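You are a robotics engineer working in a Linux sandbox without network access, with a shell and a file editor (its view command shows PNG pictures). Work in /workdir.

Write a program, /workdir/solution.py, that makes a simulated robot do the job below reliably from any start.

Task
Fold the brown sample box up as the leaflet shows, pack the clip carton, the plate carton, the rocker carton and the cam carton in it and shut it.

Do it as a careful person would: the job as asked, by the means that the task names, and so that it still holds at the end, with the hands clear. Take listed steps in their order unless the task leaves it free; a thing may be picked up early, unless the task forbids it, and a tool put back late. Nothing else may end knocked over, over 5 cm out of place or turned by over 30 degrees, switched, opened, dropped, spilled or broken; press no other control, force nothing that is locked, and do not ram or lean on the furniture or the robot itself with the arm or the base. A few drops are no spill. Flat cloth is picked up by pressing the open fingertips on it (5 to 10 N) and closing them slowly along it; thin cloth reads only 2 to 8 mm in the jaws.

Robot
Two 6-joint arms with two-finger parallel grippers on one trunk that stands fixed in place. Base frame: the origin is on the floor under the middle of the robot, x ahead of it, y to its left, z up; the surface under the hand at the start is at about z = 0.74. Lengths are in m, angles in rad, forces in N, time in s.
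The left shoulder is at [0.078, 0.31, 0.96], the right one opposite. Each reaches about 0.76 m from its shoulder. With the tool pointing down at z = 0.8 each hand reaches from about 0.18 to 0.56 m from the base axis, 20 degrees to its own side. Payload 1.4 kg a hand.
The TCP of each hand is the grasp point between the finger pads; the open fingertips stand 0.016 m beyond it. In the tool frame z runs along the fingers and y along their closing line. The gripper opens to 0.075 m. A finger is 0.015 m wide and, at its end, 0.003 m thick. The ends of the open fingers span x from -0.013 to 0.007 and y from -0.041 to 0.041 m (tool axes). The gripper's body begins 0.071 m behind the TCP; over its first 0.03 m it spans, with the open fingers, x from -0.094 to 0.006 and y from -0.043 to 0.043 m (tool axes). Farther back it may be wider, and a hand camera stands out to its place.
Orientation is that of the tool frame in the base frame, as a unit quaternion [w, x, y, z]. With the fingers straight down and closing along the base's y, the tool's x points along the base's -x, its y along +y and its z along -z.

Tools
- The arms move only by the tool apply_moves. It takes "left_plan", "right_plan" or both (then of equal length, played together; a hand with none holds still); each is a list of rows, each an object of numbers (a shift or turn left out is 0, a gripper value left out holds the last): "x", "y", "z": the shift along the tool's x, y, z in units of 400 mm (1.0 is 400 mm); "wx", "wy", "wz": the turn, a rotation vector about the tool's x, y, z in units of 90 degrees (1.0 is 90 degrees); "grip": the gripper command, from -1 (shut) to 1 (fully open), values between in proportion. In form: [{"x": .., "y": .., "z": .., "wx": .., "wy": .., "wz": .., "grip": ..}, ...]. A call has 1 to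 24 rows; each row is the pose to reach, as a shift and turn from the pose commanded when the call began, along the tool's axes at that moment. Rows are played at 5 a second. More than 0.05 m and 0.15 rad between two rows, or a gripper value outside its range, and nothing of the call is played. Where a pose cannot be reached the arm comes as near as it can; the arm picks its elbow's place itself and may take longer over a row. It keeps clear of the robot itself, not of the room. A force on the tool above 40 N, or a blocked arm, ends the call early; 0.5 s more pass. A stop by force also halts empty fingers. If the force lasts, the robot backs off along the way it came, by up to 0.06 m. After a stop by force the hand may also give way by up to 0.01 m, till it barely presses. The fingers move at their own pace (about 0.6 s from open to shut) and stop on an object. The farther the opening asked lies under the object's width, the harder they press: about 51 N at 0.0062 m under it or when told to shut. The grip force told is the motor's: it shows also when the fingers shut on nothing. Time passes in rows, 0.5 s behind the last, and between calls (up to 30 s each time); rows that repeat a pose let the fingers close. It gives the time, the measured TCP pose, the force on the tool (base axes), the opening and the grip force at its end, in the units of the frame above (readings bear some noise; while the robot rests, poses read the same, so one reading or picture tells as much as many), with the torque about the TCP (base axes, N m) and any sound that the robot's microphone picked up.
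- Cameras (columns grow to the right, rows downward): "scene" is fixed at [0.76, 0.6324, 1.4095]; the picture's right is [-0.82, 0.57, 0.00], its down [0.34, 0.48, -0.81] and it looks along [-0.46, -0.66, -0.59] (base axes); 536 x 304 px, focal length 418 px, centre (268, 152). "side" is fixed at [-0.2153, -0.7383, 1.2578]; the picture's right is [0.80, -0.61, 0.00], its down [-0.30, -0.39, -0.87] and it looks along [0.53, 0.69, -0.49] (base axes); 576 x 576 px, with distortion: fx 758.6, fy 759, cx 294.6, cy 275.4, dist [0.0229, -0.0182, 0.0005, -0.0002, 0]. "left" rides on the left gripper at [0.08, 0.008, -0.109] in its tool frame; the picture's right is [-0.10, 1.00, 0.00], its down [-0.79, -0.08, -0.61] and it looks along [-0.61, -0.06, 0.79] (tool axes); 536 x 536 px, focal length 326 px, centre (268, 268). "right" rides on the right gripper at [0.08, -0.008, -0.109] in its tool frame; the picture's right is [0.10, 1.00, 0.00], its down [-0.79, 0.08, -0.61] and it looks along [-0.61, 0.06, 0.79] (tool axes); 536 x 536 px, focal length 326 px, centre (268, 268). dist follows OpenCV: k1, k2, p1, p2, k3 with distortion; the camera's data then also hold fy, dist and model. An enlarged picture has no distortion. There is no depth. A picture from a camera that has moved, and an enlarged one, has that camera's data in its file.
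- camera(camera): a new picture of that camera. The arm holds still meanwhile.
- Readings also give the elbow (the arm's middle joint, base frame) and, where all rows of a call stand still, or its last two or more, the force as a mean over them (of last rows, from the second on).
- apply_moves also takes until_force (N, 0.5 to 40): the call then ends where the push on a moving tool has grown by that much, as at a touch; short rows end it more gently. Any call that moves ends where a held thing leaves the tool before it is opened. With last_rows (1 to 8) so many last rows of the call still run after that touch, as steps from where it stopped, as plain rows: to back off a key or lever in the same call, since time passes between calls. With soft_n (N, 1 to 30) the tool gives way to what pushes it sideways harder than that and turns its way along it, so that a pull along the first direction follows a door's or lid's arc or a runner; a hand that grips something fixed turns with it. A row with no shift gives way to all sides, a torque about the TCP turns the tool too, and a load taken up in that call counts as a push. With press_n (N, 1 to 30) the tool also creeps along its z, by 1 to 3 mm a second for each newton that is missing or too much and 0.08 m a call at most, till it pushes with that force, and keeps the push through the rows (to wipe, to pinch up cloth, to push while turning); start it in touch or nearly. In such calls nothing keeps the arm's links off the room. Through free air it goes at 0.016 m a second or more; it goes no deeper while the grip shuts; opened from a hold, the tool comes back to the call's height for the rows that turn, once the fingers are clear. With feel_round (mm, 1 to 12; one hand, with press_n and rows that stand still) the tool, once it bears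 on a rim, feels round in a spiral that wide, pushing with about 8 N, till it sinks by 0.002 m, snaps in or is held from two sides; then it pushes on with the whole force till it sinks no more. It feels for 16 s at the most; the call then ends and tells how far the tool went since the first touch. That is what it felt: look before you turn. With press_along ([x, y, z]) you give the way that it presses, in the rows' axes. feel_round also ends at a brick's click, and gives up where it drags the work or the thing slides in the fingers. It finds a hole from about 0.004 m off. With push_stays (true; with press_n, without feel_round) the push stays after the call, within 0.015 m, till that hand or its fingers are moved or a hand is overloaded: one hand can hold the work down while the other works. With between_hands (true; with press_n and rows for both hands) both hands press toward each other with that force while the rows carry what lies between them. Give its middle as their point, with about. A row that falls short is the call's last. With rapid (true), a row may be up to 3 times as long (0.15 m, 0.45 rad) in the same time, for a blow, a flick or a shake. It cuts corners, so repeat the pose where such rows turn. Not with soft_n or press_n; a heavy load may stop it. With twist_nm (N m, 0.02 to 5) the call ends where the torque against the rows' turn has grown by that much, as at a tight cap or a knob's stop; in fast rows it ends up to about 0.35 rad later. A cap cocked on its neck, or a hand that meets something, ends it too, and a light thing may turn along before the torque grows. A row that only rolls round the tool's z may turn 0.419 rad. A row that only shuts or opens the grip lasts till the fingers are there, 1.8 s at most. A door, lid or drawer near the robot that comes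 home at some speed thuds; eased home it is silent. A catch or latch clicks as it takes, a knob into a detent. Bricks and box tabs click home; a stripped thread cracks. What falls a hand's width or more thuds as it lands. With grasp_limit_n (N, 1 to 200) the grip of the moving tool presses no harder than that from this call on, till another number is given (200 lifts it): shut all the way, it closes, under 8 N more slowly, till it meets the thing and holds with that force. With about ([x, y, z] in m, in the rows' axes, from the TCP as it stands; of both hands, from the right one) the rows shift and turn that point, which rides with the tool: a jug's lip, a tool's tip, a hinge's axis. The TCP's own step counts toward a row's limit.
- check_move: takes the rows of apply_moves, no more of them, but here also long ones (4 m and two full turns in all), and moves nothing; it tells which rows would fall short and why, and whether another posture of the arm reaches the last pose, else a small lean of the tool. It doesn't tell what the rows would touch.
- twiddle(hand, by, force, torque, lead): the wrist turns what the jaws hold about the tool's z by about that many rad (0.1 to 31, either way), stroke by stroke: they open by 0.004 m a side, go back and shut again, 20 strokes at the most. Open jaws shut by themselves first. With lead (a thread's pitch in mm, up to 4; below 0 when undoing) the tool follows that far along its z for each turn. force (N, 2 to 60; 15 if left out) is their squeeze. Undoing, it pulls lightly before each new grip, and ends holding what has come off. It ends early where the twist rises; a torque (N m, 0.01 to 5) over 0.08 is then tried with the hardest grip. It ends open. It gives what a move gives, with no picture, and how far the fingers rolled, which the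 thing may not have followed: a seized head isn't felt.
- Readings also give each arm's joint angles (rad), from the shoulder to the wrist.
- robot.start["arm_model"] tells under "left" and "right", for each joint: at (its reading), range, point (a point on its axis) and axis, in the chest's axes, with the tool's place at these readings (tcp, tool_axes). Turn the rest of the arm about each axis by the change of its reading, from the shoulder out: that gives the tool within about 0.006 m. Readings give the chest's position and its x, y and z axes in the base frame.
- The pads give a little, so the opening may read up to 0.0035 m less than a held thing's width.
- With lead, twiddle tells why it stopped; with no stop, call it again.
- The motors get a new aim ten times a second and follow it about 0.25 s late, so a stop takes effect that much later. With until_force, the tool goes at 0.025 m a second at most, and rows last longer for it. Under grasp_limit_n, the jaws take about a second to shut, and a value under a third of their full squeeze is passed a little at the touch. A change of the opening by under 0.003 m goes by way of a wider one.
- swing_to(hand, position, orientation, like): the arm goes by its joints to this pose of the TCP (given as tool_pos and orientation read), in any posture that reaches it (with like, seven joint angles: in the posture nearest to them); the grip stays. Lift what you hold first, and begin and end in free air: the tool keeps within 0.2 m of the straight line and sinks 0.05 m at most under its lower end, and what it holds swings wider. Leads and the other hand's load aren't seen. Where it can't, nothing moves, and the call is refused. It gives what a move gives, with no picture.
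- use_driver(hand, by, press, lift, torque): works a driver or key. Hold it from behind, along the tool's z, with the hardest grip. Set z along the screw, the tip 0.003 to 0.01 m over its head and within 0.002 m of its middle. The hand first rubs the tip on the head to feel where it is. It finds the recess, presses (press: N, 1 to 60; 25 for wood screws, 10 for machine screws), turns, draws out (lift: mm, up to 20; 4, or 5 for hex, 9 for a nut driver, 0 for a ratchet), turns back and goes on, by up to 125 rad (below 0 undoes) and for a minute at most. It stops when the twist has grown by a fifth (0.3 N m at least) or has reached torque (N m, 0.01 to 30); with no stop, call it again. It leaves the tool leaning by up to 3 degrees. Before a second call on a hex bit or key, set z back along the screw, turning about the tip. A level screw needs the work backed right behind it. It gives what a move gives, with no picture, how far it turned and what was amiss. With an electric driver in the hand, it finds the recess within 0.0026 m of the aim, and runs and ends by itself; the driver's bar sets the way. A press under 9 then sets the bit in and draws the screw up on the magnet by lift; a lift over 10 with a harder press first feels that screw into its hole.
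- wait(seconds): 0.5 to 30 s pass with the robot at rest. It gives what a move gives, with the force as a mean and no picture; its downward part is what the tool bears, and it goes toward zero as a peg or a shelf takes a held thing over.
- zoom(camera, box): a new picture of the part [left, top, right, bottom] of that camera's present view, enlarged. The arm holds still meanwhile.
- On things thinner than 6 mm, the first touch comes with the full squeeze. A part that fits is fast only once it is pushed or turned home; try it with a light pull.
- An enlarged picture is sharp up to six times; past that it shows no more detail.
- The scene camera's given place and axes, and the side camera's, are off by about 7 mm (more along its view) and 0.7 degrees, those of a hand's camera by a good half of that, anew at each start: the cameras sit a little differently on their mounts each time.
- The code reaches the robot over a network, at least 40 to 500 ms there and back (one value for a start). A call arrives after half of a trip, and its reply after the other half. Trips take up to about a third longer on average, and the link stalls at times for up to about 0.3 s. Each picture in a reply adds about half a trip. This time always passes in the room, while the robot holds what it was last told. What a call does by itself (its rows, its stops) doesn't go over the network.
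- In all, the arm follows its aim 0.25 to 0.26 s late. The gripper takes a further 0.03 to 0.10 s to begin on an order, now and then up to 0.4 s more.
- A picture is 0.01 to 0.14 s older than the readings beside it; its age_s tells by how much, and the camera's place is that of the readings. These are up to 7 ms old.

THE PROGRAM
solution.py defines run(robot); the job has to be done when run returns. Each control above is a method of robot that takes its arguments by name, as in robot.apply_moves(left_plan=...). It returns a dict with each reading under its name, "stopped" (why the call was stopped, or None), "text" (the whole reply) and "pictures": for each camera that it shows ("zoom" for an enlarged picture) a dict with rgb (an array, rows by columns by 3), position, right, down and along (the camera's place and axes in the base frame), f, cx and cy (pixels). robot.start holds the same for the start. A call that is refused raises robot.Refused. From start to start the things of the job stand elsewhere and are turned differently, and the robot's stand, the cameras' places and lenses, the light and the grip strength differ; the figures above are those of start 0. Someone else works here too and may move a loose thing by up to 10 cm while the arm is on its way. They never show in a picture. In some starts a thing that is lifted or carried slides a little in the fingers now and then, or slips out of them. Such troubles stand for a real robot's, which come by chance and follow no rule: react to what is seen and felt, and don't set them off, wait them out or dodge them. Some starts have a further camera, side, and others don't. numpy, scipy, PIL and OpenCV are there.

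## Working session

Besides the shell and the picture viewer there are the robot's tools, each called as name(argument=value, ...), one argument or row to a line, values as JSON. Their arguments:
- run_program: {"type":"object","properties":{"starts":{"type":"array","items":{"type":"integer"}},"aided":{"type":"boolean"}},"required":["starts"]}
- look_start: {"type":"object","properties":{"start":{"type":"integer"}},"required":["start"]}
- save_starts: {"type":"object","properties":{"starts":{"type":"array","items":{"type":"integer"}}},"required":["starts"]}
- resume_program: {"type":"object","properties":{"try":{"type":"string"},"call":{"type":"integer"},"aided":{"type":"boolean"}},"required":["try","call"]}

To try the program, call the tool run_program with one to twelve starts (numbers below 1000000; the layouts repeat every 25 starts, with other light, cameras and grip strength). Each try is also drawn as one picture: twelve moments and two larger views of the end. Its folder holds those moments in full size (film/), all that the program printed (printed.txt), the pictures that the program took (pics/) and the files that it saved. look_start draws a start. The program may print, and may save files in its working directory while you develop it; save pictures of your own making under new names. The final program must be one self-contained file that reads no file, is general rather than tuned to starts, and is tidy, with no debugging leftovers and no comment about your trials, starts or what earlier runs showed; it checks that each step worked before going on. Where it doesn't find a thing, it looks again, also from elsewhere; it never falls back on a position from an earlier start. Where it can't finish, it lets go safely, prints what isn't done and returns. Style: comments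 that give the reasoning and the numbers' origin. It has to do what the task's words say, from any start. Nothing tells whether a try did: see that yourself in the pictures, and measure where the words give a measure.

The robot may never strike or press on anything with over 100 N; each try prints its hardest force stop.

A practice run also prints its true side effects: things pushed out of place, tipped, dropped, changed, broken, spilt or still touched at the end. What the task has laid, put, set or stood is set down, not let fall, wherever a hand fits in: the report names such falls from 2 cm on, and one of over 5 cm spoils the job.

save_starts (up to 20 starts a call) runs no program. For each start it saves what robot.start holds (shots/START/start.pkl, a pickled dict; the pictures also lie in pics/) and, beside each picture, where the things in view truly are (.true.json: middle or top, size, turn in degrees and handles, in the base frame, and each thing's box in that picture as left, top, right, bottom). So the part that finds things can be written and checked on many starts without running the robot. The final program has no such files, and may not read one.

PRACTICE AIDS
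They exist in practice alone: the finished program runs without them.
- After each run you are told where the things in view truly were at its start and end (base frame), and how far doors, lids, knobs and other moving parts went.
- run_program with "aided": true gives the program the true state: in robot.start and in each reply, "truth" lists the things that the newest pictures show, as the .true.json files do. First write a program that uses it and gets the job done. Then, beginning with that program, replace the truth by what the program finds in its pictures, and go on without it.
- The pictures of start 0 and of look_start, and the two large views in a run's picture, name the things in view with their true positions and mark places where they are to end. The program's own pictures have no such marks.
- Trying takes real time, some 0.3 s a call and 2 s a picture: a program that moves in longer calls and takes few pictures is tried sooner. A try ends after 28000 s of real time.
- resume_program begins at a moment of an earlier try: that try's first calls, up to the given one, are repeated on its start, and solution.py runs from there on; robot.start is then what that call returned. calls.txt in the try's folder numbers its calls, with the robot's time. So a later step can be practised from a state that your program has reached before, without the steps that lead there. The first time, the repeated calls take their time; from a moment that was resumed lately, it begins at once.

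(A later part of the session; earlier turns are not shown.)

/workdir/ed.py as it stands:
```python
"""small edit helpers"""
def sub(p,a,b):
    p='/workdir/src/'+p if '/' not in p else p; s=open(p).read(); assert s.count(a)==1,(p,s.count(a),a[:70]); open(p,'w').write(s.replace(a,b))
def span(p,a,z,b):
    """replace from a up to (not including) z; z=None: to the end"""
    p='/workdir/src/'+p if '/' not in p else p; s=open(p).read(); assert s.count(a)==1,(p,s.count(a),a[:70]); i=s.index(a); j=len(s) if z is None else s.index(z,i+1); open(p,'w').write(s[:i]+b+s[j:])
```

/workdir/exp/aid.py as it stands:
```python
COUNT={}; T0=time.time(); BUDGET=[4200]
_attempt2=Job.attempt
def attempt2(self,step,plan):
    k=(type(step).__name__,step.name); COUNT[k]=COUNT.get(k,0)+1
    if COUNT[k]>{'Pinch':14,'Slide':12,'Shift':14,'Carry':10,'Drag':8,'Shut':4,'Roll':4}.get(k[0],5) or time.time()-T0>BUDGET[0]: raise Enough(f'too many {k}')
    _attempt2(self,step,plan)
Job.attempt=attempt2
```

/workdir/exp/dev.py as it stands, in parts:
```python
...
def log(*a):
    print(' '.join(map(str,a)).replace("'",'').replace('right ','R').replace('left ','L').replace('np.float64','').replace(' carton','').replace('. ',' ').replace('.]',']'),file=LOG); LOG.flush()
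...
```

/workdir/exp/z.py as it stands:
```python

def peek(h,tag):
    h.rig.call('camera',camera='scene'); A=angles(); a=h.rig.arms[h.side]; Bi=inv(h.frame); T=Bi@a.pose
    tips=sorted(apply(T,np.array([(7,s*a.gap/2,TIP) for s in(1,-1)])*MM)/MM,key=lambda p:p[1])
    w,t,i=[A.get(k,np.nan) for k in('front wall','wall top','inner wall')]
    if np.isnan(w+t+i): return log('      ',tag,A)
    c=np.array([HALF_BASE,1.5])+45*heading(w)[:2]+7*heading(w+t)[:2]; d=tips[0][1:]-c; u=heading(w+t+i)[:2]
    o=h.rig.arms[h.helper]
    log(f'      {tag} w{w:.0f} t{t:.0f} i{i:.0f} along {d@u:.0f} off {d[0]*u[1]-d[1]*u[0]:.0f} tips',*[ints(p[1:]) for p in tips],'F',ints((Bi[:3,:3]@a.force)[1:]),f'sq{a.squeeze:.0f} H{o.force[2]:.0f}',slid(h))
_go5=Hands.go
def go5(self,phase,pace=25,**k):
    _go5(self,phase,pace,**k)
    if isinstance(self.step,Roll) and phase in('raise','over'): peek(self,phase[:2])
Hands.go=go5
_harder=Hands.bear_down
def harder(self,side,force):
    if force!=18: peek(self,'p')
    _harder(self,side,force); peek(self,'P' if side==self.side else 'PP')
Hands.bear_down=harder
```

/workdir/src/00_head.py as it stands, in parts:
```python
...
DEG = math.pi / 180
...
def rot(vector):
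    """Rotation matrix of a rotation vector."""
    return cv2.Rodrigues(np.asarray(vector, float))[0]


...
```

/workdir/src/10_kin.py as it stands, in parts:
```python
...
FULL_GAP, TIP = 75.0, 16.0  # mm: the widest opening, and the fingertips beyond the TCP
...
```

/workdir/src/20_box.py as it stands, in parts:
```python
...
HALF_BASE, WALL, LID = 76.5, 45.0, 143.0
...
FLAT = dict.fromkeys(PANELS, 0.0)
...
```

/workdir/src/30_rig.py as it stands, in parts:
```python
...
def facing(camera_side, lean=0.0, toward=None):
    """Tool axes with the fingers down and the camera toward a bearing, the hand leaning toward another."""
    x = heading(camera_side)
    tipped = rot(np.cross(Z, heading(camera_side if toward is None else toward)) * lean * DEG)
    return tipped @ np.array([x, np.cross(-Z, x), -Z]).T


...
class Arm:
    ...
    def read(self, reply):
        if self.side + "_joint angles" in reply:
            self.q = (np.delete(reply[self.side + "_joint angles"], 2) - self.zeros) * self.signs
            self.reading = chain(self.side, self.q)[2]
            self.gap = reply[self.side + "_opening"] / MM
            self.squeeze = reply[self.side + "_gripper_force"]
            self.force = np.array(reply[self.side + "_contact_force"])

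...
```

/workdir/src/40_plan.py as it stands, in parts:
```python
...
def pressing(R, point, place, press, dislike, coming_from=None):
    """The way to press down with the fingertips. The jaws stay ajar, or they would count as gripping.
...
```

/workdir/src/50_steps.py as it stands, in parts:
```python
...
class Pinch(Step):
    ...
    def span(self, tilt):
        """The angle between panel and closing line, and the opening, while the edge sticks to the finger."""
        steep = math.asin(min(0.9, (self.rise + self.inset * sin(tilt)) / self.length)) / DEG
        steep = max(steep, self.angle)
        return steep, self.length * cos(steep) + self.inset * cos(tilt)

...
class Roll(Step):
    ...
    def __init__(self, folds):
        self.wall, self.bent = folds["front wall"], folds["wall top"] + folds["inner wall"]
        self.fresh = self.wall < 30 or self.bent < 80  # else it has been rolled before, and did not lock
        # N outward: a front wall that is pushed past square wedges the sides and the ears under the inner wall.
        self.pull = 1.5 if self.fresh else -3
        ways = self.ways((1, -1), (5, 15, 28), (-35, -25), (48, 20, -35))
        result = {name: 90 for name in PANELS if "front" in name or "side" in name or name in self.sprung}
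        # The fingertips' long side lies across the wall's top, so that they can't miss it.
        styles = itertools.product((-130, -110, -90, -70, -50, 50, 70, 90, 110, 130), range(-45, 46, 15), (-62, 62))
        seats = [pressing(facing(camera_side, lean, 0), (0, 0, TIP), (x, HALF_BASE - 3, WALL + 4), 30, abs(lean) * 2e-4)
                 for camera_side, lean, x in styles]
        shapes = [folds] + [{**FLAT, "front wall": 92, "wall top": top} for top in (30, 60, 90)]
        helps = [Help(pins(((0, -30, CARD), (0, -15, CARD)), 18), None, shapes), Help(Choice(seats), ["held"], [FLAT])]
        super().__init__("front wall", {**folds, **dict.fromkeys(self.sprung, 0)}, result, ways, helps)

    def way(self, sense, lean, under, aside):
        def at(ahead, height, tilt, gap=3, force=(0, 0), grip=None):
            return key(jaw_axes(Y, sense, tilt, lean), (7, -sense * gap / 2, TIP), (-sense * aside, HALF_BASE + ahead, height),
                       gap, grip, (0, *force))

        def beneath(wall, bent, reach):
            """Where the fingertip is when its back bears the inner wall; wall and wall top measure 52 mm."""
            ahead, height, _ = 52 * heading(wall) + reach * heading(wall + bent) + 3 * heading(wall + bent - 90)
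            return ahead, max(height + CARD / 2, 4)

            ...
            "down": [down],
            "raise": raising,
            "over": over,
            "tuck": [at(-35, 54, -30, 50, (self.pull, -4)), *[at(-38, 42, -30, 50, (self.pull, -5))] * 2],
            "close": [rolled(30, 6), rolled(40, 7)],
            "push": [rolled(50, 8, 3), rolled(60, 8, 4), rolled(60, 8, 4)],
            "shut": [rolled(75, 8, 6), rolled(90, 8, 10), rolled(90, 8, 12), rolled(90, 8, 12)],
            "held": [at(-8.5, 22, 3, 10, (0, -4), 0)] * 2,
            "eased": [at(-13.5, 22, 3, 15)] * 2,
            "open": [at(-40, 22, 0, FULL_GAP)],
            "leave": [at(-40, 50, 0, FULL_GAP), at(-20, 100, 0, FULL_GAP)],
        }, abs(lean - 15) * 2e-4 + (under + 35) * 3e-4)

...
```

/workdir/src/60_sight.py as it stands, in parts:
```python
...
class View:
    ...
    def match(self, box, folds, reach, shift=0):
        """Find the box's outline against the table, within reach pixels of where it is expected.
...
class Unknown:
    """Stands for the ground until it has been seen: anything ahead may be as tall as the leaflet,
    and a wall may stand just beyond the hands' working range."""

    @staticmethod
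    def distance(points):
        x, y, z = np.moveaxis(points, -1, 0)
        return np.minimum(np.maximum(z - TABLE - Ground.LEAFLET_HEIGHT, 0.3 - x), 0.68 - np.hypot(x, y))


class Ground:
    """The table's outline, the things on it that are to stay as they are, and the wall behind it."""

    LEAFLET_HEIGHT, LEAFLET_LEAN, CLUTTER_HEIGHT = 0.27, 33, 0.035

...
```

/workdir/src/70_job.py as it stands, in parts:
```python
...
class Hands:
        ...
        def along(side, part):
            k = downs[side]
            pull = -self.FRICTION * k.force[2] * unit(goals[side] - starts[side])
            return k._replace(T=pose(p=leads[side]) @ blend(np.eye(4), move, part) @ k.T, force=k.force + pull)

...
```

```bash
cd /workdir; for d in runs/080*; do echo "== ${d: -3}"; awk '/ Roll /{f=1} f' $d/log.txt | grep -E "Roll|^      [a-zA-Z3]|click|SETBACK|no plan|Error|NOTE" | grep -v -E "^      (ra|ov) " | sed -E 's/ along .* F / F /; s/^ +//' | cut -c1-120 | tr '\n' '|'; echo; done
```

```text
== 411
#439 Roll front wall l11 cam -163 lean 44>133 x-49 | cam -140 lean 32>-90 x3 cam -129 lean 27>-55 x66 cam -129 lean 27>-|NOTE heard: click, click|var1 clicked w90 t91 i90 F 1,1 sq0 H27 box -3,0,0|p w90 t91 i89 F 1,1 sq0 H27 box -3,0,0|NOTE stopped in row 6 (Rhand): the arm was blocked (hand on something outside); the commanded pose is now the measured o|PP w89 t92 i87 F 0,0 sq0 H2 box -7,-2,1|36 w89 t92 i87 F 0,0 sq0 H2 box -7,-2,1|Lw89 t92 i87 F -1,-1 sq0 H-1 box -6,-1,1|alone -45 R27 w90 t94 i87 F 0,0 sq0 H27 |p w90 t94 i87 F 0,0 sq0 H27 |PP w90 t94 i86 F -1,-1 sq0 H34 |alone36 34 w90 t94 i86 F -1,-1 sq0 H34 |up w89 t93 i86 F -1,0 sq0 H-0 |alone 0 R27 w90 t94 i86 F 0,0 sq0 H27 |p w90 t94 i86 F 0,0 sq0 H27 |NOTE stopped in row 5 (Rhand): the arm was blocked (hand on something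 outside); the commanded pose is now the measured o|PP w89 t94 i86 F 0,-1 sq0 H4 |alone36 4 w89 t94 i86 F 0,-1 sq0 H4 |up w89 t93 i86 F 1,0 sq0 H-1 |
== 412
#528 Roll front wall l9 cam -163 lean 44>133 x-49 | cam -136 lean 18>-60 x3 cam -110 lean 21>-45 x66 cam -110 lean 21>-4|NOTE stopped in row 6 (Lhand): the held thing Lthe tool; the commanded pose is now the measured one|p w90 t61 i118 F -1,0 sq14 H28 |P w90 t79 i102 F 0,-1 sq12 H27 |NOTE heard: click, click|P w90 t89 i92 F 0,14 sq13 H27 |var1 clicked w91 t93 i87 F 1,-1 sq0 H27 box -3,-2,0|p w91 t94 i87 F 1,-1 sq0 H27 box -3,-2,0|NOTE stopped in row 6 (Rhand): the arm was blocked (hand on something outside); the commanded pose is now the measured o|PP w90 t92 i87 F 0,0 sq0 H5 box -3,-2,0|36 w89 t92 i87 F 0,0 sq0 H5 box -3,-2,0|Lw89 t92 i87 F -1,-2 sq0 H0 box -3,-2,0|alone -45 R26 w91 t94 i86 F 0,0 sq0 H26 box 0,-4,1|p w91 t94 i86 F 0,0 sq0 H26 box 0,-4,1|NOTE stopped in row 5 (Rhand): the arm was blocked (hand on something outside); the commanded pose is now the measured o|PP w89 t94 i86 F 0,-1 sq0 H4 box 0,-4,1|alone36 4 w89 t94 i86 F 0,-1 sq0 H4 box 0,-4,1|up w89 t93 i86 F 1,0 sq0 H-1 box 0,-4,1|alone 0 R28 w91 t94 i86 F 0,0 sq0 H28 box -2,-6,1|p w91 t94 i86 F 0,0 sq0 H28 box -2,-6,1|NOTE stopped in row 6 (Rhand): the arm was blocked (hand on something outside); the commanded pose is now the measured o|PP w89 t94 i86 F 0,0 sq0 H4 box -2,-6,1|alone36 4 w89 t94 i86 F 0,0 sq0 H4 box -2,-6,1|up w89 t93 i86 F 0,-1 sq0 H-0 box -2,-6,1|
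== 413
#490 Roll front wall l8 cam -163 lean 44>133 x-49 | cam -136 lean 18>-60 x3 cam 90 lean 18>-33 x66 cam 90 lean 18>-33 x6|p w90 t65 i115 F -1,0 sq12 H27 |P w90 t76 i104 F -2,7 sq12 H26 box -3,-1,0|NOTE heard: click, click|P w90 t79 i101 F -1,19 sq12 H26 box -3,-1,0|var1 clicked w90 t90 i90 F 1,-1 sq0 H26 box -6,3,-2|p w90 t90 i90 F 1,-1 sq0 H26 box -6,3,-2|PP w90 t94 i87 F 0,0 sq0 H33 box -6,3,-2|36 w90 t94 i87 F 0,0 sq0 H33 box -6,3,-2|Lw89 t92 i87 F -2,0 sq0 H-1 box -4,-1,-2|alone -45 R26 w91 t94 i87 F -2,1 sq0 H26 |p w91 t94 i87 F -2,1 sq0 H26 |PP w91 t94 i86 F -1,1 sq0 H32 |alone36 32 w91 t94 i86 F -1,1 sq0 H32 |up w89 t93 i86 F -1,1 sq0 H-2 |alone 0 R26 w91 t94 i86 F -1,1 sq0 H26 |p w91 t94 i86 F -1,1 sq0 H26 |PP w91 t94 i86 F 0,0 sq0 H32 |alone36 32 w91 t94 i86 F 0,0 sq0 H32 |up w89 t93 i86 F 0,0 sq0 H-2 |
== 414
#527 Roll front wall l13 cam -163 lean 44>133 x-49 | cam -137 lean 32>-60 x6 cam 129 lean 15>-0 x66 cam 129 lean 15>8 x6|p w90 t61 i118 F -1,0 sq13 H28 box 3,-1,1|NOTE heard: click, click|P w90 t81 i100 F -1,11 sq12 H26 box 3,-1,1|var0 clicked w90 t90 i91 F 1,0 sq0 H26 |p w90 t90 i91 F 1,0 sq0 H26 |NOTE stopped in row 6 (Rhand): the arm was blocked (hand on something outside); the commanded pose is now the measured o|PP w89 t91 i88 F 2,1 sq0 H2 |36 w89 t91 i88 F 2,1 sq0 H2 |tilted w90 t93 i88 F 0,0 sq0 H26 |p w90 t93 i88 F 0,0 sq0 H26 |NOTE stopped in row 6 (Rhand): the arm was blocked (hand on something outside); the commanded pose is now the measured o|PP w89 t92 i87 F -1,0 sq0 H1 |tilted36 w89 t92 i87 F -1,0 sq0 H1 |Lw89 t92 i87 F 0,-2 sq0 H1 |alone -45 R26 w90 t94 i87 F 0,0 sq0 H26 |p w90 t94 i87 F 0,0 sq0 H26 |PP w91 t94 i87 F 0,0 sq0 H33 |alone36 33 w91 t94 i87 F 0,0 sq0 H33 |up w89 t92 i87 F 0,-2 sq0 H-0 |alone 0 R25 w90 t94 i87 F -1,1 sq0 H25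 |p w90 t94 i87 F -1,1 sq0 H25 |PP w90 t94 i87 F 0,0 sq0 H34 |alone36 34 w90 t94 i87 F 0,0 sq0 H34 |up w89 t92 i87 F 0,0 sq0 H-1 |
== 416
#518 Roll front wall l14 cam -163 lean 44>133 x-49 | cam -137 lean 32>-60 x6 cam 129 lean 15>-0 x66 cam -90 lean 18>-33 |p w90 t61 i118 F 0,1 sq12 H27 box -4,0,1|P w90 t71 i109 F 0,10 sq13 H28 box -4,0,1|NOTE heard: click, click|P w90 t82 i99 F 0,14 sq11 H27 box -4,0,1|var0 clicked w90 t84 i96 F 0,0 sq0 H28 box -4,1,1|p w90 t85 i96 F 0,0 sq0 H28 box -4,1,1|PP w90 t89 i92 F 0,0 sq1 H32 box -4,1,1|36 w90 t89 i91 F 0,0 sq1 H32 box -4,1,1|tilted w90 t91 i89 F -1,0 sq0 H26 box -4,0,1|p w90 t92 i89 F -1,0 sq0 H26 box -4,0,1|NOTE stopped in row 6 (Rhand): the arm was blocked (hand on something outside); the commanded pose is now the measured o|PP w89 t92 i87 F 1,1 sq0 H1 box -4,0,1|tilted36 w89 t92 i87 F 1,1 sq0 H1 box -4,0,1|Lw89 t92 i87 F -1,-1 sq0 H-0 box -4,0,1|alone -45 R26 w91 t94 i86 F 1,0 sq0 H26 |p w91 t94 i86 F 1,0 sq0 H26 |PP w90 t94 i86 F 0,0 sq0 H34 |alone36 34 w90 t94 i86 F 0,0 sq0 H34 |up w89 t93 i86 F 1,-1 sq0 H-1 |alone 0 R26 w90 t94 i86 F 0,0 sq0 H26 |p w90 t94 i86 F 0,0 sq0 H26 |PP w90 t94 i86 F 0,0 sq0 H34 |alone36 34 w90 t94 i86 F 0,0 sq0 H34 |up w89 t93 i86 F 1,0 sq0 H-1 |
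== 417
#496 Roll front wall l8 cam -163 lean 44>133 x-21 | cam -137 lean 32>-60 x6 cam 129 lean 15>-0 x66 cam 129 lean 15>8 x66|p w90 t74 i106 F 0,-1 sq12 H28 box -1,-3,1|NOTE heard: click, click|P w90 t79 i101 F 0,10 sq11 H27 box -1,-3,0|var0 clicked w90 t82 i97 F 0,-1 sq0 H28 box -4,-1,-1|p w90 t82 i97 F 0,-1 sq0 H28 box -4,-1,-1|NOTE stopped in row 6 (Rhand): the arm was blocked (hand on something outside); the commanded pose is now the measured o|PP w89 t82 i97 F 0,-1 sq0 H4 box -4,-1,-1|36 w89 t82 i97 F 0,-1 sq0 H4 box -3,-2,-1|tilted w90 t91 i88 F 0,-1 sq0 H28 box -3,-2,-1|p w90 t91 i88 F 0,-1 sq0 H28 box -3,-2,-1|NOTE stopped in row 6 (Rhand): the arm was blocked (hand on something outside); the commanded pose is now the measured o|PP w89 t92 i87 F 0,0 sq0 H3 box -3,-2,-1|tilted36 w89 t92 i87 F 0,0 sq0 H3 box -3,-2,-1|Lw89 t92 i87 F 0,-2 sq0 H-1 box -3,-2,-1|alone -45 R26 w91 t94 i87 F 1,0 sq0 H26 box -1,-3,0|p w91 t94 i87 F 1,0 sq0 H26 box -1,-3,0|PP w91 t94 i86 F 0,0 sq0 H35 box -1,-3,0|alone36 35 w91 t94 i86 F 0,0 sq0 H35 box -1,-3,0|up w89 t92 i86 F 0,1 sq0 H0 box -1,-3,0|alone 0 R28 w90 t94 i86 F 0,-1 sq0 H28 |p w90 t94 i86 F 0,-1 sq0 H28 |PP w91 t94 i86 F 1,1 sq0 H32 |alone36 32 w91 t94 i86 F 1,1 sq0 H32 |up w89 t93 i86 F 1,1 sq0 H-1 |
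== 419
#507 Roll front wall l12 cam -163 lean 44>133 x-49 | cam -179 lean 18>-60 x-3 cam 129 lean 15>-0 x66 cam -90 lean 18>-33|p w90 t63 i116 F -1,0 sq13 H29 |NOTE heard: click, click|P w90 t81 i99 F -2,8 sq12 H28 |var0 clicked w90 t90 i90 F 0,0 sq0 H27 |p w90 t90 i90 F 0,0 sq0 H27 |NOTE stopped in row 6 (Rhand): the arm was blocked (hand on something outside); the commanded pose is now the measured o|PP w89 t91 i88 F 1,0 sq0 H1 |36 w89 t91 i88 F 1,0 sq0 H1 |tilted w90 t94 i87 F 0,-1 sq0 H28 |p w90 t94 i87 F 0,-1 sq0 H28 |NOTE stopped in row 6 (Rhand): the arm was blocked (hand on something outside); the commanded pose is now the measured o|PP w89 t93 i86 F 1,0 sq0 H2 |tilted36 w89 t93 i86 F 1,0 sq0 H2 |Lw89 t93 i86 F -1,-1 sq0 H-0 |alone -45 R26 w90 t94 i86 F 0,0 sq0 H26 |p w90 t94 i86 F 0,0 sq0 H26 |NOTE stopped in row 6 (Rhand): the arm was blocked (hand on something outside); the commanded pose is now the measured o|PP w89 t93 i86 F 0,-1 sq0 H4 |alone36 4 w89 t93 i86 F 0,-1 sq0 H4 |up w89 t93 i86 F 0,0 sq0 H-1 |alone 0 R28 w90 t94 i86 F 0,1 sq0 H28 |p w90 t94 i86 F 0,1 sq0 H28 |NOTE stopped in row 6 (Rhand): the arm was blocked (hand on something outside); the commanded pose is now the measured o|PP w89 t93 i86 F 0,0 sq0 H2 |alone36 2 w89 t93 i86 F 0,0 sq0 H2 |up w89 t93 i86 F 0,0 sq0 H-1 |
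== 421
#581 Roll front wall l11 cam -163 lean 44>133 x-49 | cam -179 lean 18>-60 x-3 cam 109 lean 15>-0 x66 cam 110 lean 16>-17|p w90 t62 i117 F 0,1 sq12 H28 box -3,0,1|NOTE heard: click, click|P w90 t84 i97 F 0,10 sq11 H27 box -3,0,1|var0 clicked w90 t90 i90 F 1,-1 sq0 H26 box -3,1,0|p w90 t90 i90 F 1,-1 sq0 H26 box -3,1,0|NOTE stopped in row 6 (Rhand): the arm was blocked (hand on something outside); the commanded pose is now the measured o|PP w89 t91 i88 F 0,0 sq0 H2 box -4,1,0|36 w89 t91 i88 F 0,0 sq0 H2 box -4,1,0|tilted w90 t93 i88 F 0,0 sq0 H27 box -3,1,0|p w90 t93 i88 F 0,0 sq0 H27 box -3,1,0|NOTE stopped in row 6 (Rhand): the arm was blocked (hand on something outside); the commanded pose is now the measured o|PP w89 t93 i86 F 0,0 sq0 H1 box -3,1,1|tilted36 w89 t93 i86 F 0,0 sq0 H1 box -3,1,1|Lw89 t93 i86 F 2,-2 sq0 H-0 |alone -45 R26 w90 t94 i86 F 0,0 sq0 H26 |p w90 t94 i86 F 0,0 sq0 H26 |PP w90 t94 i86 F 0,0 sq0 H36 |alone36 36 w90 t94 i86 F 0,0 sq0 H36 |up w89 t93 i86 F 0,1 sq0 H-1 |alone 0 R27 w90 t94 i86 F 0,0 sq0 H27 |p w90 t94 i86 F 0,0 sq0 H27 |PP w90 t94 i86 F -1,0 sq0 H34 |alone36 34 w90 t94 i86 F -1,0 sq0 H34 |up w89 t93 i86 F -1,1 sq0 H-1 |
```

```bash
cd /workdir; cat > e_tmp.py <<'EOF'
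from ed import *
S='src/50_steps.py'
span(S,"        # The fingertips' long side lies across the wall's top","        shapes = [folds] + [{**FLAT, \"front wall\": 92",'''        styles = itertools.product((-130, -110, -90, -70, -50, 50, 70, 90, 110, 130), range(-45, 46, 15), (-62, 62))
        seats = [self.seating(*style) for style in styles]
''')
sub(S,'''    def way(self, sense, lean, under, aside):
        def at(ahead''','''    @staticmethod
    def seating(camera_side, lean, x):
        """A way to press on the wall's top. The fingertips' long side lies across it, so that they can't miss it,
        and dips by 10 degrees toward the inner wall, so that this takes the force."""
        R = facing(camera_side, lean, 0)
        dip = 10 * DEG - math.atan(R[2, 0] / R[1, 0])
        return pressing(rot(X * dip) @ R, (0, 0, TIP), (x, HALF_BASE - 5, WALL + 4), 30, abs(lean) * 2e-4 + abs(dip) * 0.01)

    def way(self, sense, lean, under, aside):
        def at(ahead''')
sub(S,'"eased": [at(-13.5, 22, 3, 15)] * 2,','"eased": [at(-13.5, 22, 3, 15)] * 5,')
EOF
python3 e_tmp.py; awk '/^class Pinch/,/^class Ear/' src/50_steps.py | tail -n +8; grep -B6 -A1 "force on the tool" runs/080_start412/log.txt | grep -v "NOTE\|look" | cut -c1-150 | head -40
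```

```text
    PRESS = 22  # N; with less the inner tip slides

    def __init__(self, folds, name):
        panel, angle, crease = PANELS[name], max(0, folds[name]), PANELS[name].crease
        if name == "inner wall":
            angle, crease = angle + folds["wall top"], PANELS["wall top"].crease
        self.out, self.length, self.angle = panel.out, panel.edge - crease, angle
        self.middle = panel.out * crease + (-205 * Y if "wing" in name else 0)
        self.rise = self.length * sin(angle)
        self.inset = min(31 if angle < 10 else 52, FULL_GAP - 5 - self.length * cos(angle))
        self.tilt = 30 if angle > 10 or self.length > 40 else 27
        # From a lower start the edge meets the rubber pad too squarely to slide along it.
        self.folding = angle > 29 and name != "inner wall"
        self.bent = self.tilt + self.span(self.tilt)[0]
        self.final = name == "inner wall" or self.folding and (self.inset >= 42 or "flap" in name)
        if self.folding:
            # A short inset leaves the fingertip no lever. At 135 degrees a side's ears run into the blank.
            # The flap has to stay springy, since only its push on the inner wall keeps the lid shut.
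            self.bent = 105 if "flap" in name else 125 if self.inset < 42 else 152 if "side" in name else 178
        ways = self.ways((1, -1), (0, 8, 16))
        result = {name: min(stays(135) if "side" in name else 90, stays(self.bent))}
        super().__init__(name, folds, {"wall top": 16} if name == "inner wall" else result, ways)

    def span(self, tilt):
        """The angle between panel and closing line, and the opening, while the edge sticks to the finger."""
        steep = math.asin(min(0.9, (self.rise + self.inset * sin(tilt)) / self.length)) / DEG
        steep = max(steep, self.angle)
        return steep, self.length * cos(steep) + self.inset * cos(tilt)

    def way(self, sense, lean):
        def at(tilt, gap, press=0, grip=None, pull=0, share=0, height=CARD):
            tip = np.array([7 if lean else 0, -sense * gap / 2, TIP])
            return key(jaw_axes(self.out, sense, tilt, lean), tip, self.middle - self.inset * self.out + height * Z,
                       gap, grip, -press * Z - pull * self.out, tip + share * sense * gap * Y)

        # At a flat panel the outer tip goes down onto the table, a card's thickness lower, and bears some of the press.
        low, share = (-2.3, 0.12) if self.angle < 10 else (0, 0)
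        first, last = self.span(0)[1], self.span(self.tilt)[1]
        phases = {
            "above": [at(low, FULL_GAP, height=70)],
            "near": [at(low, FULL_GAP, height=max(15, self.rise + 10))],
            "press": [at(low, FULL_GAP), at(low, FULL_GAP, 6, share=share), at(low, FULL_GAP, self.PRESS, share=share)],
            "grip": [at(low, gap, self.PRESS, share=share) for gap in np.arange(70, first, -5)]
            + [at(low, first, self.PRESS, first - 10, 3, share)] * 3,
            "lift": [at(tilt, self.span(tilt)[1], self.PRESS, self.span(tilt)[1] - 20, 5 - 5 * tilt / self.tilt)
                     for tilt in np.linspace(low + 5, self.tilt, 6)],
        }
        if self.folding:
            # Once the panel lies flat on the outer finger, that finger's tip goes round the crease with it.
            def beyond(angle, pull):
                radius = self.inset * sin(self.tilt)
                ahead, up = self.inset + radius * cos(angle), radius * sin(angle)
                gap = math.hypot(ahead, up)
                return at(math.atan2(up, ahead) / DEG, gap, self.PRESS, gap - 2, pull, -0.3 * cos(angle))

            shutting = np.linspace(last - 15, self.inset * cos(self.tilt), 4)
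            fold = [at(self.tilt, gap, self.PRESS, gap - 3, 5) for gap in shutting]
            fold += [beyond(angle, 6 * sin(angle)) for angle in np.linspace(90 + self.tilt, self.bent, 5)]
            phases["fold"] = fold + fold[-1:] * 7 + [at(self.tilt, gap, self.PRESS) for gap in (last - 10, last, last + 5)]
        phases["open"] = [at(self.tilt, FULL_GAP, self.PRESS / 2)]
        phases["leave"] = [at(self.tilt, FULL_GAP, height=15), at(10, FULL_GAP, height=75)]
        return Way(phases, lean * 4e-4)

    def run(self, hands):
        hands.go("near")
        hands.go("press", 5)
        # A flat edge needs a hard squeeze to stick to the finger; later on that would only shift the blank.
        hands.go("grip", 40, grasp_limit_n=18 if self.angle < 10 else 9)
        hands.go("lift", 40)
        if self.folding:
            hands.go("fold", 40, grasp_limit_n=20)
        hands.go("open", 6)
        hands.go("leave")


@functools.lru_cache
def holds(ear):
    """Ways to grip an ear's side at its other end and to press it on the table."""
    away, across, ways = -PANELS[ear].out, PANELS[PANELS[ear].parent].out, []
    for sense, lean in itertools.product((1, -1), (-15, 0, 15, 28, 40)):
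        R = rot(np.cross(Z, across) * Ear.SIDE_LEAN * DEG) @ facing(bearing(sense * away), lean, bearing(away))
        fingers = (finger_points(R, 3, 22) - (0, 0, TIP)) @ R.T
        place = (64 - (fingers @ away).max()) * away + (HALF_BASE + 2.5) * across + 25 * Z
        wide, shut = (key(R, (0, 0, TIP), place, *jaws) for jaws in ((40,), (3, 0, -8 * Z)))
        ways.append(Way({"above": [raised(wide, 60)], "down": [shut]}, abs(lean) * 1e-4))
    return Choice(ways)


class Ear(Step):
    leave: err -1,-1,0 gap 75/75 sq 0 F -4,3,0 
  => 367,86,6 {Lside: 16} 
#240 Pinch Lside l26 cam 90 lean 0>-180 x87 | 
    near: err 0,-2,4 gap 75/75 sq 0 F 0,-1,0 
    press: err 0,-2,-1 gap 75/75 sq 0 F -1,1,21 
  SETBACK grip stopped in row 3 (Lhand): the force on the tool passed its limit at 40 N (the readings
  => 358,87,6 {} 
#256 Pinch Lside l36 cam 90 lean 8>90 x87 | 
    near: err 1,1,2 gap 75/75 sq 0 F 0,0,1 
    press: err 0,1,-2 gap 75/75 sq 0 F -2,2,21 
    grip: err -1,0,-2 gap 71/70 sq 9 F 4,0,21 
    lift: err 0,1,-1 gap 57/60 sq 5 F 1,1,22 
  SETBACK open stopped in row 5 (Lhand): the force on the tool passed its limit at 40 N (the readings
--
  => 344,84,7 {Lside: 71, Rside: 79} 
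#309 Pinch Lside l31 cam 90 lean 0>-180 x62 | 
    near: err 0,-2,3 gap 75/75 sq 0 F -1,-1,0 
    press: err 0,-2,-1 gap 75/75 sq 0 F -1,1,20 
    grip: err -7,-4,-1 gap 57/67 sq 1 F 0,-1,22 
  SETBACK lift stopped in row 6 (Lhand): the force on the tool passed its limit at 40 N (the readings
  => 326,79,8 {} 
#325 Pinch Lside l27 cam 90 lean 8>90 x62 | 
    near: err 0,-1,3 gap 74/75 sq 0 F 1,0,2 
    press: err 0,-1,-1 gap 74/75 sq 0 F -1,1,21 
    grip: err -5,-1,-1 gap 55/66 sq 2 F 4,-1,21 
  SETBACK lift stopped in row 6 (Lhand): the force on the tool passed its limit at 40 N (the readings
  => 289,70,8 {Lside: 74} 
#341 Pinch Lside l18 cam 90 lean 0>-180 x62 | 
    near: err 2,-1,2 gap 75/75 sq 0 F -1,-2,1 
    press: err 0,0,-1 gap 75/75 sq 0 F 0,0,22 
    grip: err -6,-2,-1 gap 54/65 sq 0 F 3,-2,21 
  SETBACK lift stopped in row 6 (Lhand): the force on the tool passed its limit at 40 N (the readings
```

```bash
cd /workdir; cat > t79.py <<'EOF'
import sys,glob,re,collections
N=collections.Counter(); S=collections.defaultdict(list); G=collections.defaultdict(list); RES=collections.defaultdict(list)
for d in [d for g in sys.argv[1:] for d in sorted(glob.glob('runs/'+g))]:
    ang=collections.defaultdict(float)
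    for b in re.split(r'\n(?=#)',open(d+'/log.txt').read()):
        m=re.match(r'#(\d+) Pinch (.*?) ([lr])\d+ cam (\S+) lean (\d+)',b)
        if m:
            name=m[2]; a=ang[name]; k=(re.sub('^[LR]','',name),0 if a<10 else 10 if a<20 else 20 if a<=29 else 30 if a<55 else 55 if a<66 else 66); N[k]+=1
            s=re.search(r'SETBACK (\w+) stopped in row (\d+) .*force on',b)
            if s: S[k].append(s[1][0]+s[2]+'/'+m[5])
            g=[re.search(ph+r': err \S+ gap (\d+)/(\d+)',b) for ph in ('grip','lift')]
            if all(g): G[k].append([int(x[1])-int(x[2]) for x in g])
        r=re.search(r'=> \S+ \{(.*?)\}',b)
        if r:
            for n,v in re.findall(r'([A-Za-z ]+): (-?\d+)',r[1]): ang[n.strip()]=float(v)
            if m and not s: RES[k].append(ang[name])
import numpy as np
for k in sorted(N): print(k,N[k],len(S[k]),' '.join(S[k]),'| gap err',np.median(G[k],0) if G[k] else '','res',np.percentile(RES[k],[0,10,50,100]))
EOF
python3 t79.py '076*' '077*' '078*' '080*' | cut -c1-220; grep -n "def next_fold" -A42 src/50_steps.py | cut -d- -f2- | cut -c1-150
```

```text
('inner wall', 0) 115 1 l6/2 | gap err [ -1. -12.] res [0. 0. 0. 0.]
('lid flap', 0) 32 0  | gap err [-2.  -7.5] res [ 8.  17.2 21.  26. ]
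('lid flap', 10) 7 0  | gap err [-2. -3.] res [30.  30.6 32.  48. ]
('lid flap', 20) 25 0  | gap err [-2. -1.] res [31.  33.4 38.  57. ]
('lid flap', 30) 31 0  | gap err [-10. -19.] res [18. 57. 64. 69.]
('lid flap', 55) 1 0  | gap err [-11. -20.] res [66. 66. 66. 66.]
('lid wing', 0) 78 14 g2/2 g3/8 g2/2 g2/8 g3/2 g3/2 g2/2 g2/2 g2/2 o1/2 g3/8 g4/2 g3/2 g4/8 | gap err [-2. -9.] res [ 5. 16. 21. 33.]
('lid wing', 10) 19 0  | gap err [-2.  -1.5] res [15.  18.8 31.  35. ]
('lid wing', 20) 52 1 l6/0 | gap err [-2.  1.] res [20. 31. 36. 65.]
('lid wing', 30) 63 0  | gap err [ -4. -15.] res [36. 61. 66. 91.]
('lid wing', 55) 27 0  | gap err [ -9. -19.] res [91. 91. 92. 94.]
('lid wing', 66) 32 0  | gap err [ -9.  -19.5] res [90. 91. 92. 94.]
('side', 0) 97 1 l6/2 | gap err [ -2. -12.] res [ 0.  10.5 17.  25. ]
('side', 10) 76 6 g3/0 g3/0 g3/0 o1/0 g3/0 o5/8 | gap err [-2. -5.] res [14.  20.9 27.  34. ]
('side', 20) 88 2 l6/0 l6/0 | gap err [-2. -4.] res [11. 28. 34. 64.]
('side', 30) 83 3 g3/0 f17/0 f19/0 | gap err [ -6. -13.] res [34. 61. 65. 73.]
('side', 55) 55 3 f17/0 g3/0 l6/16 | gap err [-10. -20.] res [71. 73. 75. 79.]
('side', 66) 109 20 l6/16 l6/0 l6/8 l6/0 l6/0 l6/0 l6/0 l6/0 f17/8 l6/0 l6/0 l6/0 l6/8 g2/0 l6/8 l6/0 l6/8 l6/0 l6/0 l6/0 | gap err [ -9. -19.] res [75.  75.8 78.  81. ]
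579:def next_fold(folds, slack):
    """The leaflet's next step for a box that is folded so far; None once it is shut.

    slack tells for each panel how many degrees it may stay short, since it has not got further in earlier tries.
    """
    def short(wanted):
        return next((name for name, angle in wanted.items() if folds[name] < angle - slack[name]), None)

    if folds["back wall"] < 12:
        if max(folds[name] for name in PANELS if "ear" in name) < 25 and (name := short({"right side": 77, "left side": 77})):
            return Pinch(folds, name)
        if name := short({"left back ear": 85, "right back ear": 85}):
            return Ear(folds, name)
    if folds["front wall"] < 15:
        if name := short({"left front ear": 74, "right front ear": 74}):
            return Ear(folds, name)
        if folds["front wall"] + folds["wall top"] + folds["inner wall"] < 15 - slack["inner wall"] / 1.5:
            return Pinch(folds, "inner wall")
    if not is_locked(folds):
        return Roll(folds)
    if folds["back wall"] < 12:
        name = short({"right lid wing": 83, "left lid wing": 83, "lid flap": 57})
        return Pinch(folds, name) if name else LiftLid(folds)
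    return None if is_shut(folds) else Shut(folds)


def agenda(folds, slack):
    """All the steps that are left, if each goes as planned."""
    step = next_fold(folds, slack)
    return [step] + agenda({**folds, **step.result}, slack) if step else []
```

```bash
cd /workdir; cat > e_tmp.py <<'EOF'
from ed import *
S='src/50_steps.py'
sub(S,'''        first, last = self.span(0)[1], self.span(self.tilt)[1]
''','''        first, last = self.span(0)[1], self.span(self.tilt)[1]
        # The jaws squeeze by being told to shut farther. A steep panel would give way to that, and the inner tip be wrenched along.
        farther = 20 if self.angle < 55 else 4
''')
sub(S,'first, self.PRESS, first - 10, 3, share)','first, self.PRESS, first - farther / 2, 3, share)')
sub(S,'self.span(tilt)[1] - 20, 5','self.span(tilt)[1] - farther, 5')
EOF
python3 e_tmp.py; ./mk.sh src/*.py exp/dev.py exp/aid.py exp/x.py exp/z.py; cp -r src old/src_v13; awk 'length>140 {print FILENAME": "FNR": "length}' src/*.py; df -h . | tail -1
```

```text
/dev/vda        252G   25G   57G  31% /
```

run_program(
  starts=[437,438,439,440,441,442,443,444,445,447,448,449],
  aided=true,
)

```text
start 437: the program ran to its end; ended at 1521 s after 996 calls; force stops 1, the hardest at 40 N; side effects: none; picture: runs/081_start437/film.png
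truly, at the start (base frame, m): brown sample box middle [0.263, 0.242, 0.741], turned 180.0 degrees; clip carton middle [0.426, 0.407, 0.75], turned 130.0 degrees; brown sample box inside top [0.263, 0.24, 0.743], turned 180.0 degrees; plate carton middle [0.455, 0.228, 0.75], turned 55.0 degrees; rocker carton middle [0.545, 0.504, 0.75], turned -163.0 degrees; cam carton middle [0.289, 0.506, 0.75], turned -24.0 degrees; brown sample box lid middle [0.262, 0.049, 0.741], turned to 0.0 degrees (shut 90.0, open 0.0); brown sample box lid flap middle [0.261, -0.041, 0.741], turned to 0.0 degrees (shut 90.0, open 0.0); brown sample box inner wall middle [0.264, 0.393, 0.741], turned to 0.0 degrees (shut 90.0, open 0.0); brown sample box left lid wing middle [0.351, 0.045, 0.741], turned to 0.0 degrees (shut 90.0, open 0.0); brown sample box wall top middle [0.264, 0.367, 0.741], turned to -0.0 degrees (shut 90.0, open 0.0); brown sample box right lid wing middle [0.173, 0.046, 0.741], turned to 0.0 degrees (shut 90.0, open 0.0); brown sample box front wall middle [0.264, 0.341, 0.741], turned to -0.0 degrees (shut 90.0, open 0.0); brown sample box left front ear middle [0.363, 0.343, 0.741], turned to -0.0 degrees (shut 90.0, open 0.0); brown sample box back wall middle [0.262, 0.143, 0.741], turned to -0.0 degrees (shut 90.0, open 0.0); brown sample box left back ear middle [0.361, 0.143, 0.741], turned to 0.0 degrees (shut 90.0, open 0.0)
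truly, at the end (base frame, m): brown sample box middle [0.398, 0.062, 0.741], turned -162.0 degrees; clip carton middle [0.379, 0.019, 0.753], turned -163.0 degrees; brown sample box inside top [0.398, 0.06, 0.743], turned -162.0 degrees; plate carton middle [0.44, 0.04, 0.753], turned 17.0 degrees; rocker carton middle [0.424, 0.094, 0.753], turned -163.0 degrees; cam carton middle [0.36, 0.075, 0.753], turned 17.0 degrees; brown sample box wall top middle [0.375, 0.132, 0.786], turned to 92.3 degrees (shut 90.0, open 0.0); brown sample box front wall middle [0.374, 0.135, 0.764], turned to 89.4 degrees (shut 90.0, open 0.0); brown sample box left front ear middle [0.421, 0.146, 0.764], turned to 89.6 degrees (shut 90.0, open 0.0); brown sample box inner wall middle [0.377, 0.128, 0.764], turned to 86.8 degrees (shut 90.0, open 0.0); brown sample box right front ear middle [0.33, 0.117, 0.764], turned to 89.6 degrees (shut 90.0, open 0.0); brown sample box lid flap middle [0.378, 0.124, 0.763], turned to 84.6 degrees (shut 90.0, open 0.0); rocker middle [0.405, 0.603, 0.747], turned -84.0 degrees; dimmer knob middle [0.33, 0.65, 0.747], turned -90.0 degrees; cap nut middle [0.265, 0.65, 0.748], turned -90.0 degrees; brown sample box lid middle [0.4, 0.055, 0.784], turned to 94.9 degrees (shut 90.0, open 0.0)
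truly, parts that move: brown sample box lid turns from 90 (shut) to 0 (open) degrees: 0 at the start, -6.8 to 94.9 on the way, 94.9 at the end; brown sample box lid flap turns from 90 (shut) to 0 (open) degrees: 0 at the start, 0 to 125.2 on the way, 84.6 at the end; brown sample box inner wall turns from 90 (shut) to 0 (open) degrees: 0 at the start, -0.1 to 107 on the way, 86.8 at the end; brown sample box left lid wing turns from 90 (shut) to 0 (open) degrees: 0 at the start, 0 to 100 on the way, 90.5 at the end; brown sample box wall top turns from 90 (shut) to 0 (open) degrees: -0 at the start, -0.1 to 97.8 on the way, 92.3 at the end; brown sample box right lid wing turns from 90 (shut) to 0 (open) degrees: 0 at the start, 0 to 114.6 on the way, 89.1 at the end; brown sample box front wall turns from 90 (shut) to 0 (open) degrees: -0 at the start, -0.1 to 94.3 on the way, 89.4 at the end; brown sample box left front ear turns from 90 (shut) to 0 (open) degrees: -0 at the start, -0.7 to 172 on the way, 89.6 at the end
Setback at the front wall: stopped in row 2 (left hand): the force on the tool passed its limit at 40 N (the readings are from after the stop); the commanded pose is now the measured one
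Setback at the front wall: stopped in row 3 (right hand): the arm was blocked (hand on something outside); the commanded pose is now the measured one
The box is folded, packed and shut.

start 438: the program ran to its end; ended at 1236 s after 605 calls; force stops 1, the hardest at 40 N; side effects: none; picture: runs/081_start438/film.png
truly, at the start (base frame, m): brown sample box middle [0.391, -0.2, 0.741], turned -177.0 degrees; clip carton middle [0.417, 0.218, 0.75], turned -76.0 degrees; brown sample box inside top [0.391, -0.201, 0.743], turned -177.0 degrees; plate carton middle [0.458, 0.067, 0.75], turned 16.0 degrees; rocker carton middle [0.572, 0.124, 0.75], turned -51.0 degrees; cam carton middle [0.33, 0.174, 0.75], turned -157.0 degrees; brown sample box right front ear middle [0.286, -0.104, 0.741], turned to -0.0 degrees (shut 90.0, open 0.0); brown sample box right side middle [0.292, -0.205, 0.741], turned to 0.0 degrees (shut 90.0, open 0.0); brown sample box front wall middle [0.385, -0.101, 0.741], turned to -0.0 degrees (shut 90.0, open 0.0); brown sample box wall top middle [0.384, -0.075, 0.741], turned to 0.0 degrees (shut 90.0, open 0.0); brown sample box inner wall middle [0.382, -0.049, 0.741], turned to 0.0 degrees (shut 90.0, open 0.0); brown sample box right back ear middle [0.298, -0.304, 0.741], turned to 0.0 degrees (shut 90.0, open 0.0); cap nut middle [0.365, 0.35, 0.748], turned -90.0 degrees; brown sample box left front ear middle [0.484, -0.092, 0.741], turned to -0.0 degrees (shut 90.0, open 0.0); brown sample box back wall middle [0.397, -0.299, 0.741], turned to -0.0 degrees (shut 90.0, open 0.0); brown sample box left side middle [0.49, -0.194, 0.741], turned to 0.0 degrees (shut 90.0, open 0.0)
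truly, at the end (base frame, m): brown sample box middle [0.405, -0.182, 0.741], turned -178.0 degrees; clip carton middle [0.417, 0.218, 0.75], turned -76.0 degrees; brown sample box inside top [0.405, -0.184, 0.743], turned -178.0 degrees; plate carton middle [0.493, 0.175, 0.75], turned 1.0 degrees; rocker carton middle [0.572, 0.124, 0.75], turned -51.0 degrees; cam carton middle [0.33, 0.174, 0.75], turned -157.0 degrees; cap nut middle [0.365, 0.35, 0.748], turned -90.0 degrees; brown sample box right lid wing middle [0.322, -0.381, 0.742], turned to 0.3 degrees (shut 90.0, open 0.0); cap nut middle [0.365, 0.41, 0.748], turned -90.0 degrees; brown sample box right back ear middle [0.35, -0.255, 0.769], turned to 94.2 degrees (shut 90.0, open 0.0); brown sample box lid middle [0.411, -0.375, 0.742], turned to -0.0 degrees (shut 90.0, open 0.0); dimmer knob middle [0.43, 0.35, 0.747], turned -90.0 degrees; lamp lens middle [0.43, 0.41, 0.746], turned -90.0 degrees; brown sample box back wall middle [0.408, -0.281, 0.742], turned to 0.0 degrees (shut 90.0, open 0.0); brown sample box lid flap middle [0.414, -0.465, 0.742], turned to 0.0 degrees (shut 90.0, open 0.0); brown sample box left back ear middle [0.463, -0.252, 0.768], turned to 93.6 degrees (shut 90.0, open 0.0)
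truly, parts that move: brown sample box right front ear turns from 90 (shut) to 0 (open) degrees: -0 at the start, -0 to 161.2 on the way, 74.7 at the end; brown sample box right side turns from 90 (shut) to 0 (open) degrees: 0 at the start, 0 to 114.2 on the way, 76.8 at the end; brown sample box front wall turns from 90 (shut) to 0 (open) degrees: -0 at the start, -0.2 to 18.1 on the way, 15.5 at the end; brown sample box wall top turns from 90 (shut) to 0 (open) degrees: 0 at the start, -0.3 to 58.4 on the way, 42.4 at the end; brown sample box inner wall turns from 90 (shut) to 0 (open) degrees: 0 at the start, -0.4 to 14.4 on the way, 4.7 at the end; brown sample box right back ear turns from 90 (shut) to 0 (open) degrees: 0 at the start, 0 to 172 on the way, 94.2 at the end; brown sample box left front ear turns from 90 (shut) to 0 (open) degrees: -0 at the start, -0 to 172 on the way, 93 at the end; brown sample box back wall turns from 90 (shut) to 0 (open) degrees: -0 at the start, -0.4 to 0.2 on the way, 0 at the end
Setback at the front wall: stopped in row 4 (left hand): the force on the tool passed its limit at 40 N (the readings are from after the stop); the commanded pose is now the measured one
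Setback at the front wall: the fingers did not get to their place (over)
Setback at the front wall: the fingers did not get to their place (over)
Setback at the front wall: the fingers did not get to their place (over)
Not done: the clip carton is not packed; the plate carton is not packed; the rocker carton is not packed; the cam carton is not packed; the front wall is not folded home; the right lid wing is not folded home; the left lid wing is not folded home; the lid flap is not folded home; the back wall is not folded home; the lid is not folded home

start 439: the program ran to its end; ended at 1742 s after 968 calls; force stops 2, the hardest at 40 N; side effects: none; picture: runs/081_start439/film.png
truly, at the start (base frame, m): brown sample box middle [0.347, -0.128, 0.741], turned 142.0 degrees; clip carton middle [0.693, 0.122, 0.75], turned -35.0 degrees; brown sample box inside top [0.346, -0.129, 0.743], turned 142.0 degrees; plate carton middle [0.598, 0.25, 0.75], turned 102.0 degrees; rocker carton middle [0.634, -0.027, 0.75], turned -162.0 degrees; cam carton middle [0.454, 0.073, 0.75], turned -49.0 degrees; brown sample box right side middle [0.27, -0.066, 0.741], turned to 0.0 degrees (shut 90.0, open 0.0); brown sample box back wall middle [0.286, -0.206, 0.741], turned to -0.0 degrees (shut 90.0, open 0.0); brown sample box right back ear middle [0.209, -0.144, 0.741], turned to 0.0 degrees (shut 90.0, open 0.0); brown sample box front wall middle [0.409, -0.05, 0.741], turned to -0.0 degrees (shut 90.0, open 0.0); brown sample box left side middle [0.425, -0.189, 0.741], turned to 0.0 degrees (shut 90.0, open 0.0); brown sample box right front ear middle [0.333, 0.013, 0.741], turned to -0.0 degrees (shut 90.0, open 0.0); brown sample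 box left back ear middle [0.364, -0.267, 0.741], turned to 0.0 degrees (shut 90.0, open 0.0); brown sample box wall top middle [0.425, -0.03, 0.741], turned to -0.0 degrees (shut 90.0, open 0.0); brown sample box lid middle [0.228, -0.28, 0.741], turned to 0.0 degrees (shut 90.0, open 0.0); brown sample box inner wall middle [0.441, -0.009, 0.741], turned to 0.0 degrees (shut 90.0, open 0.0)
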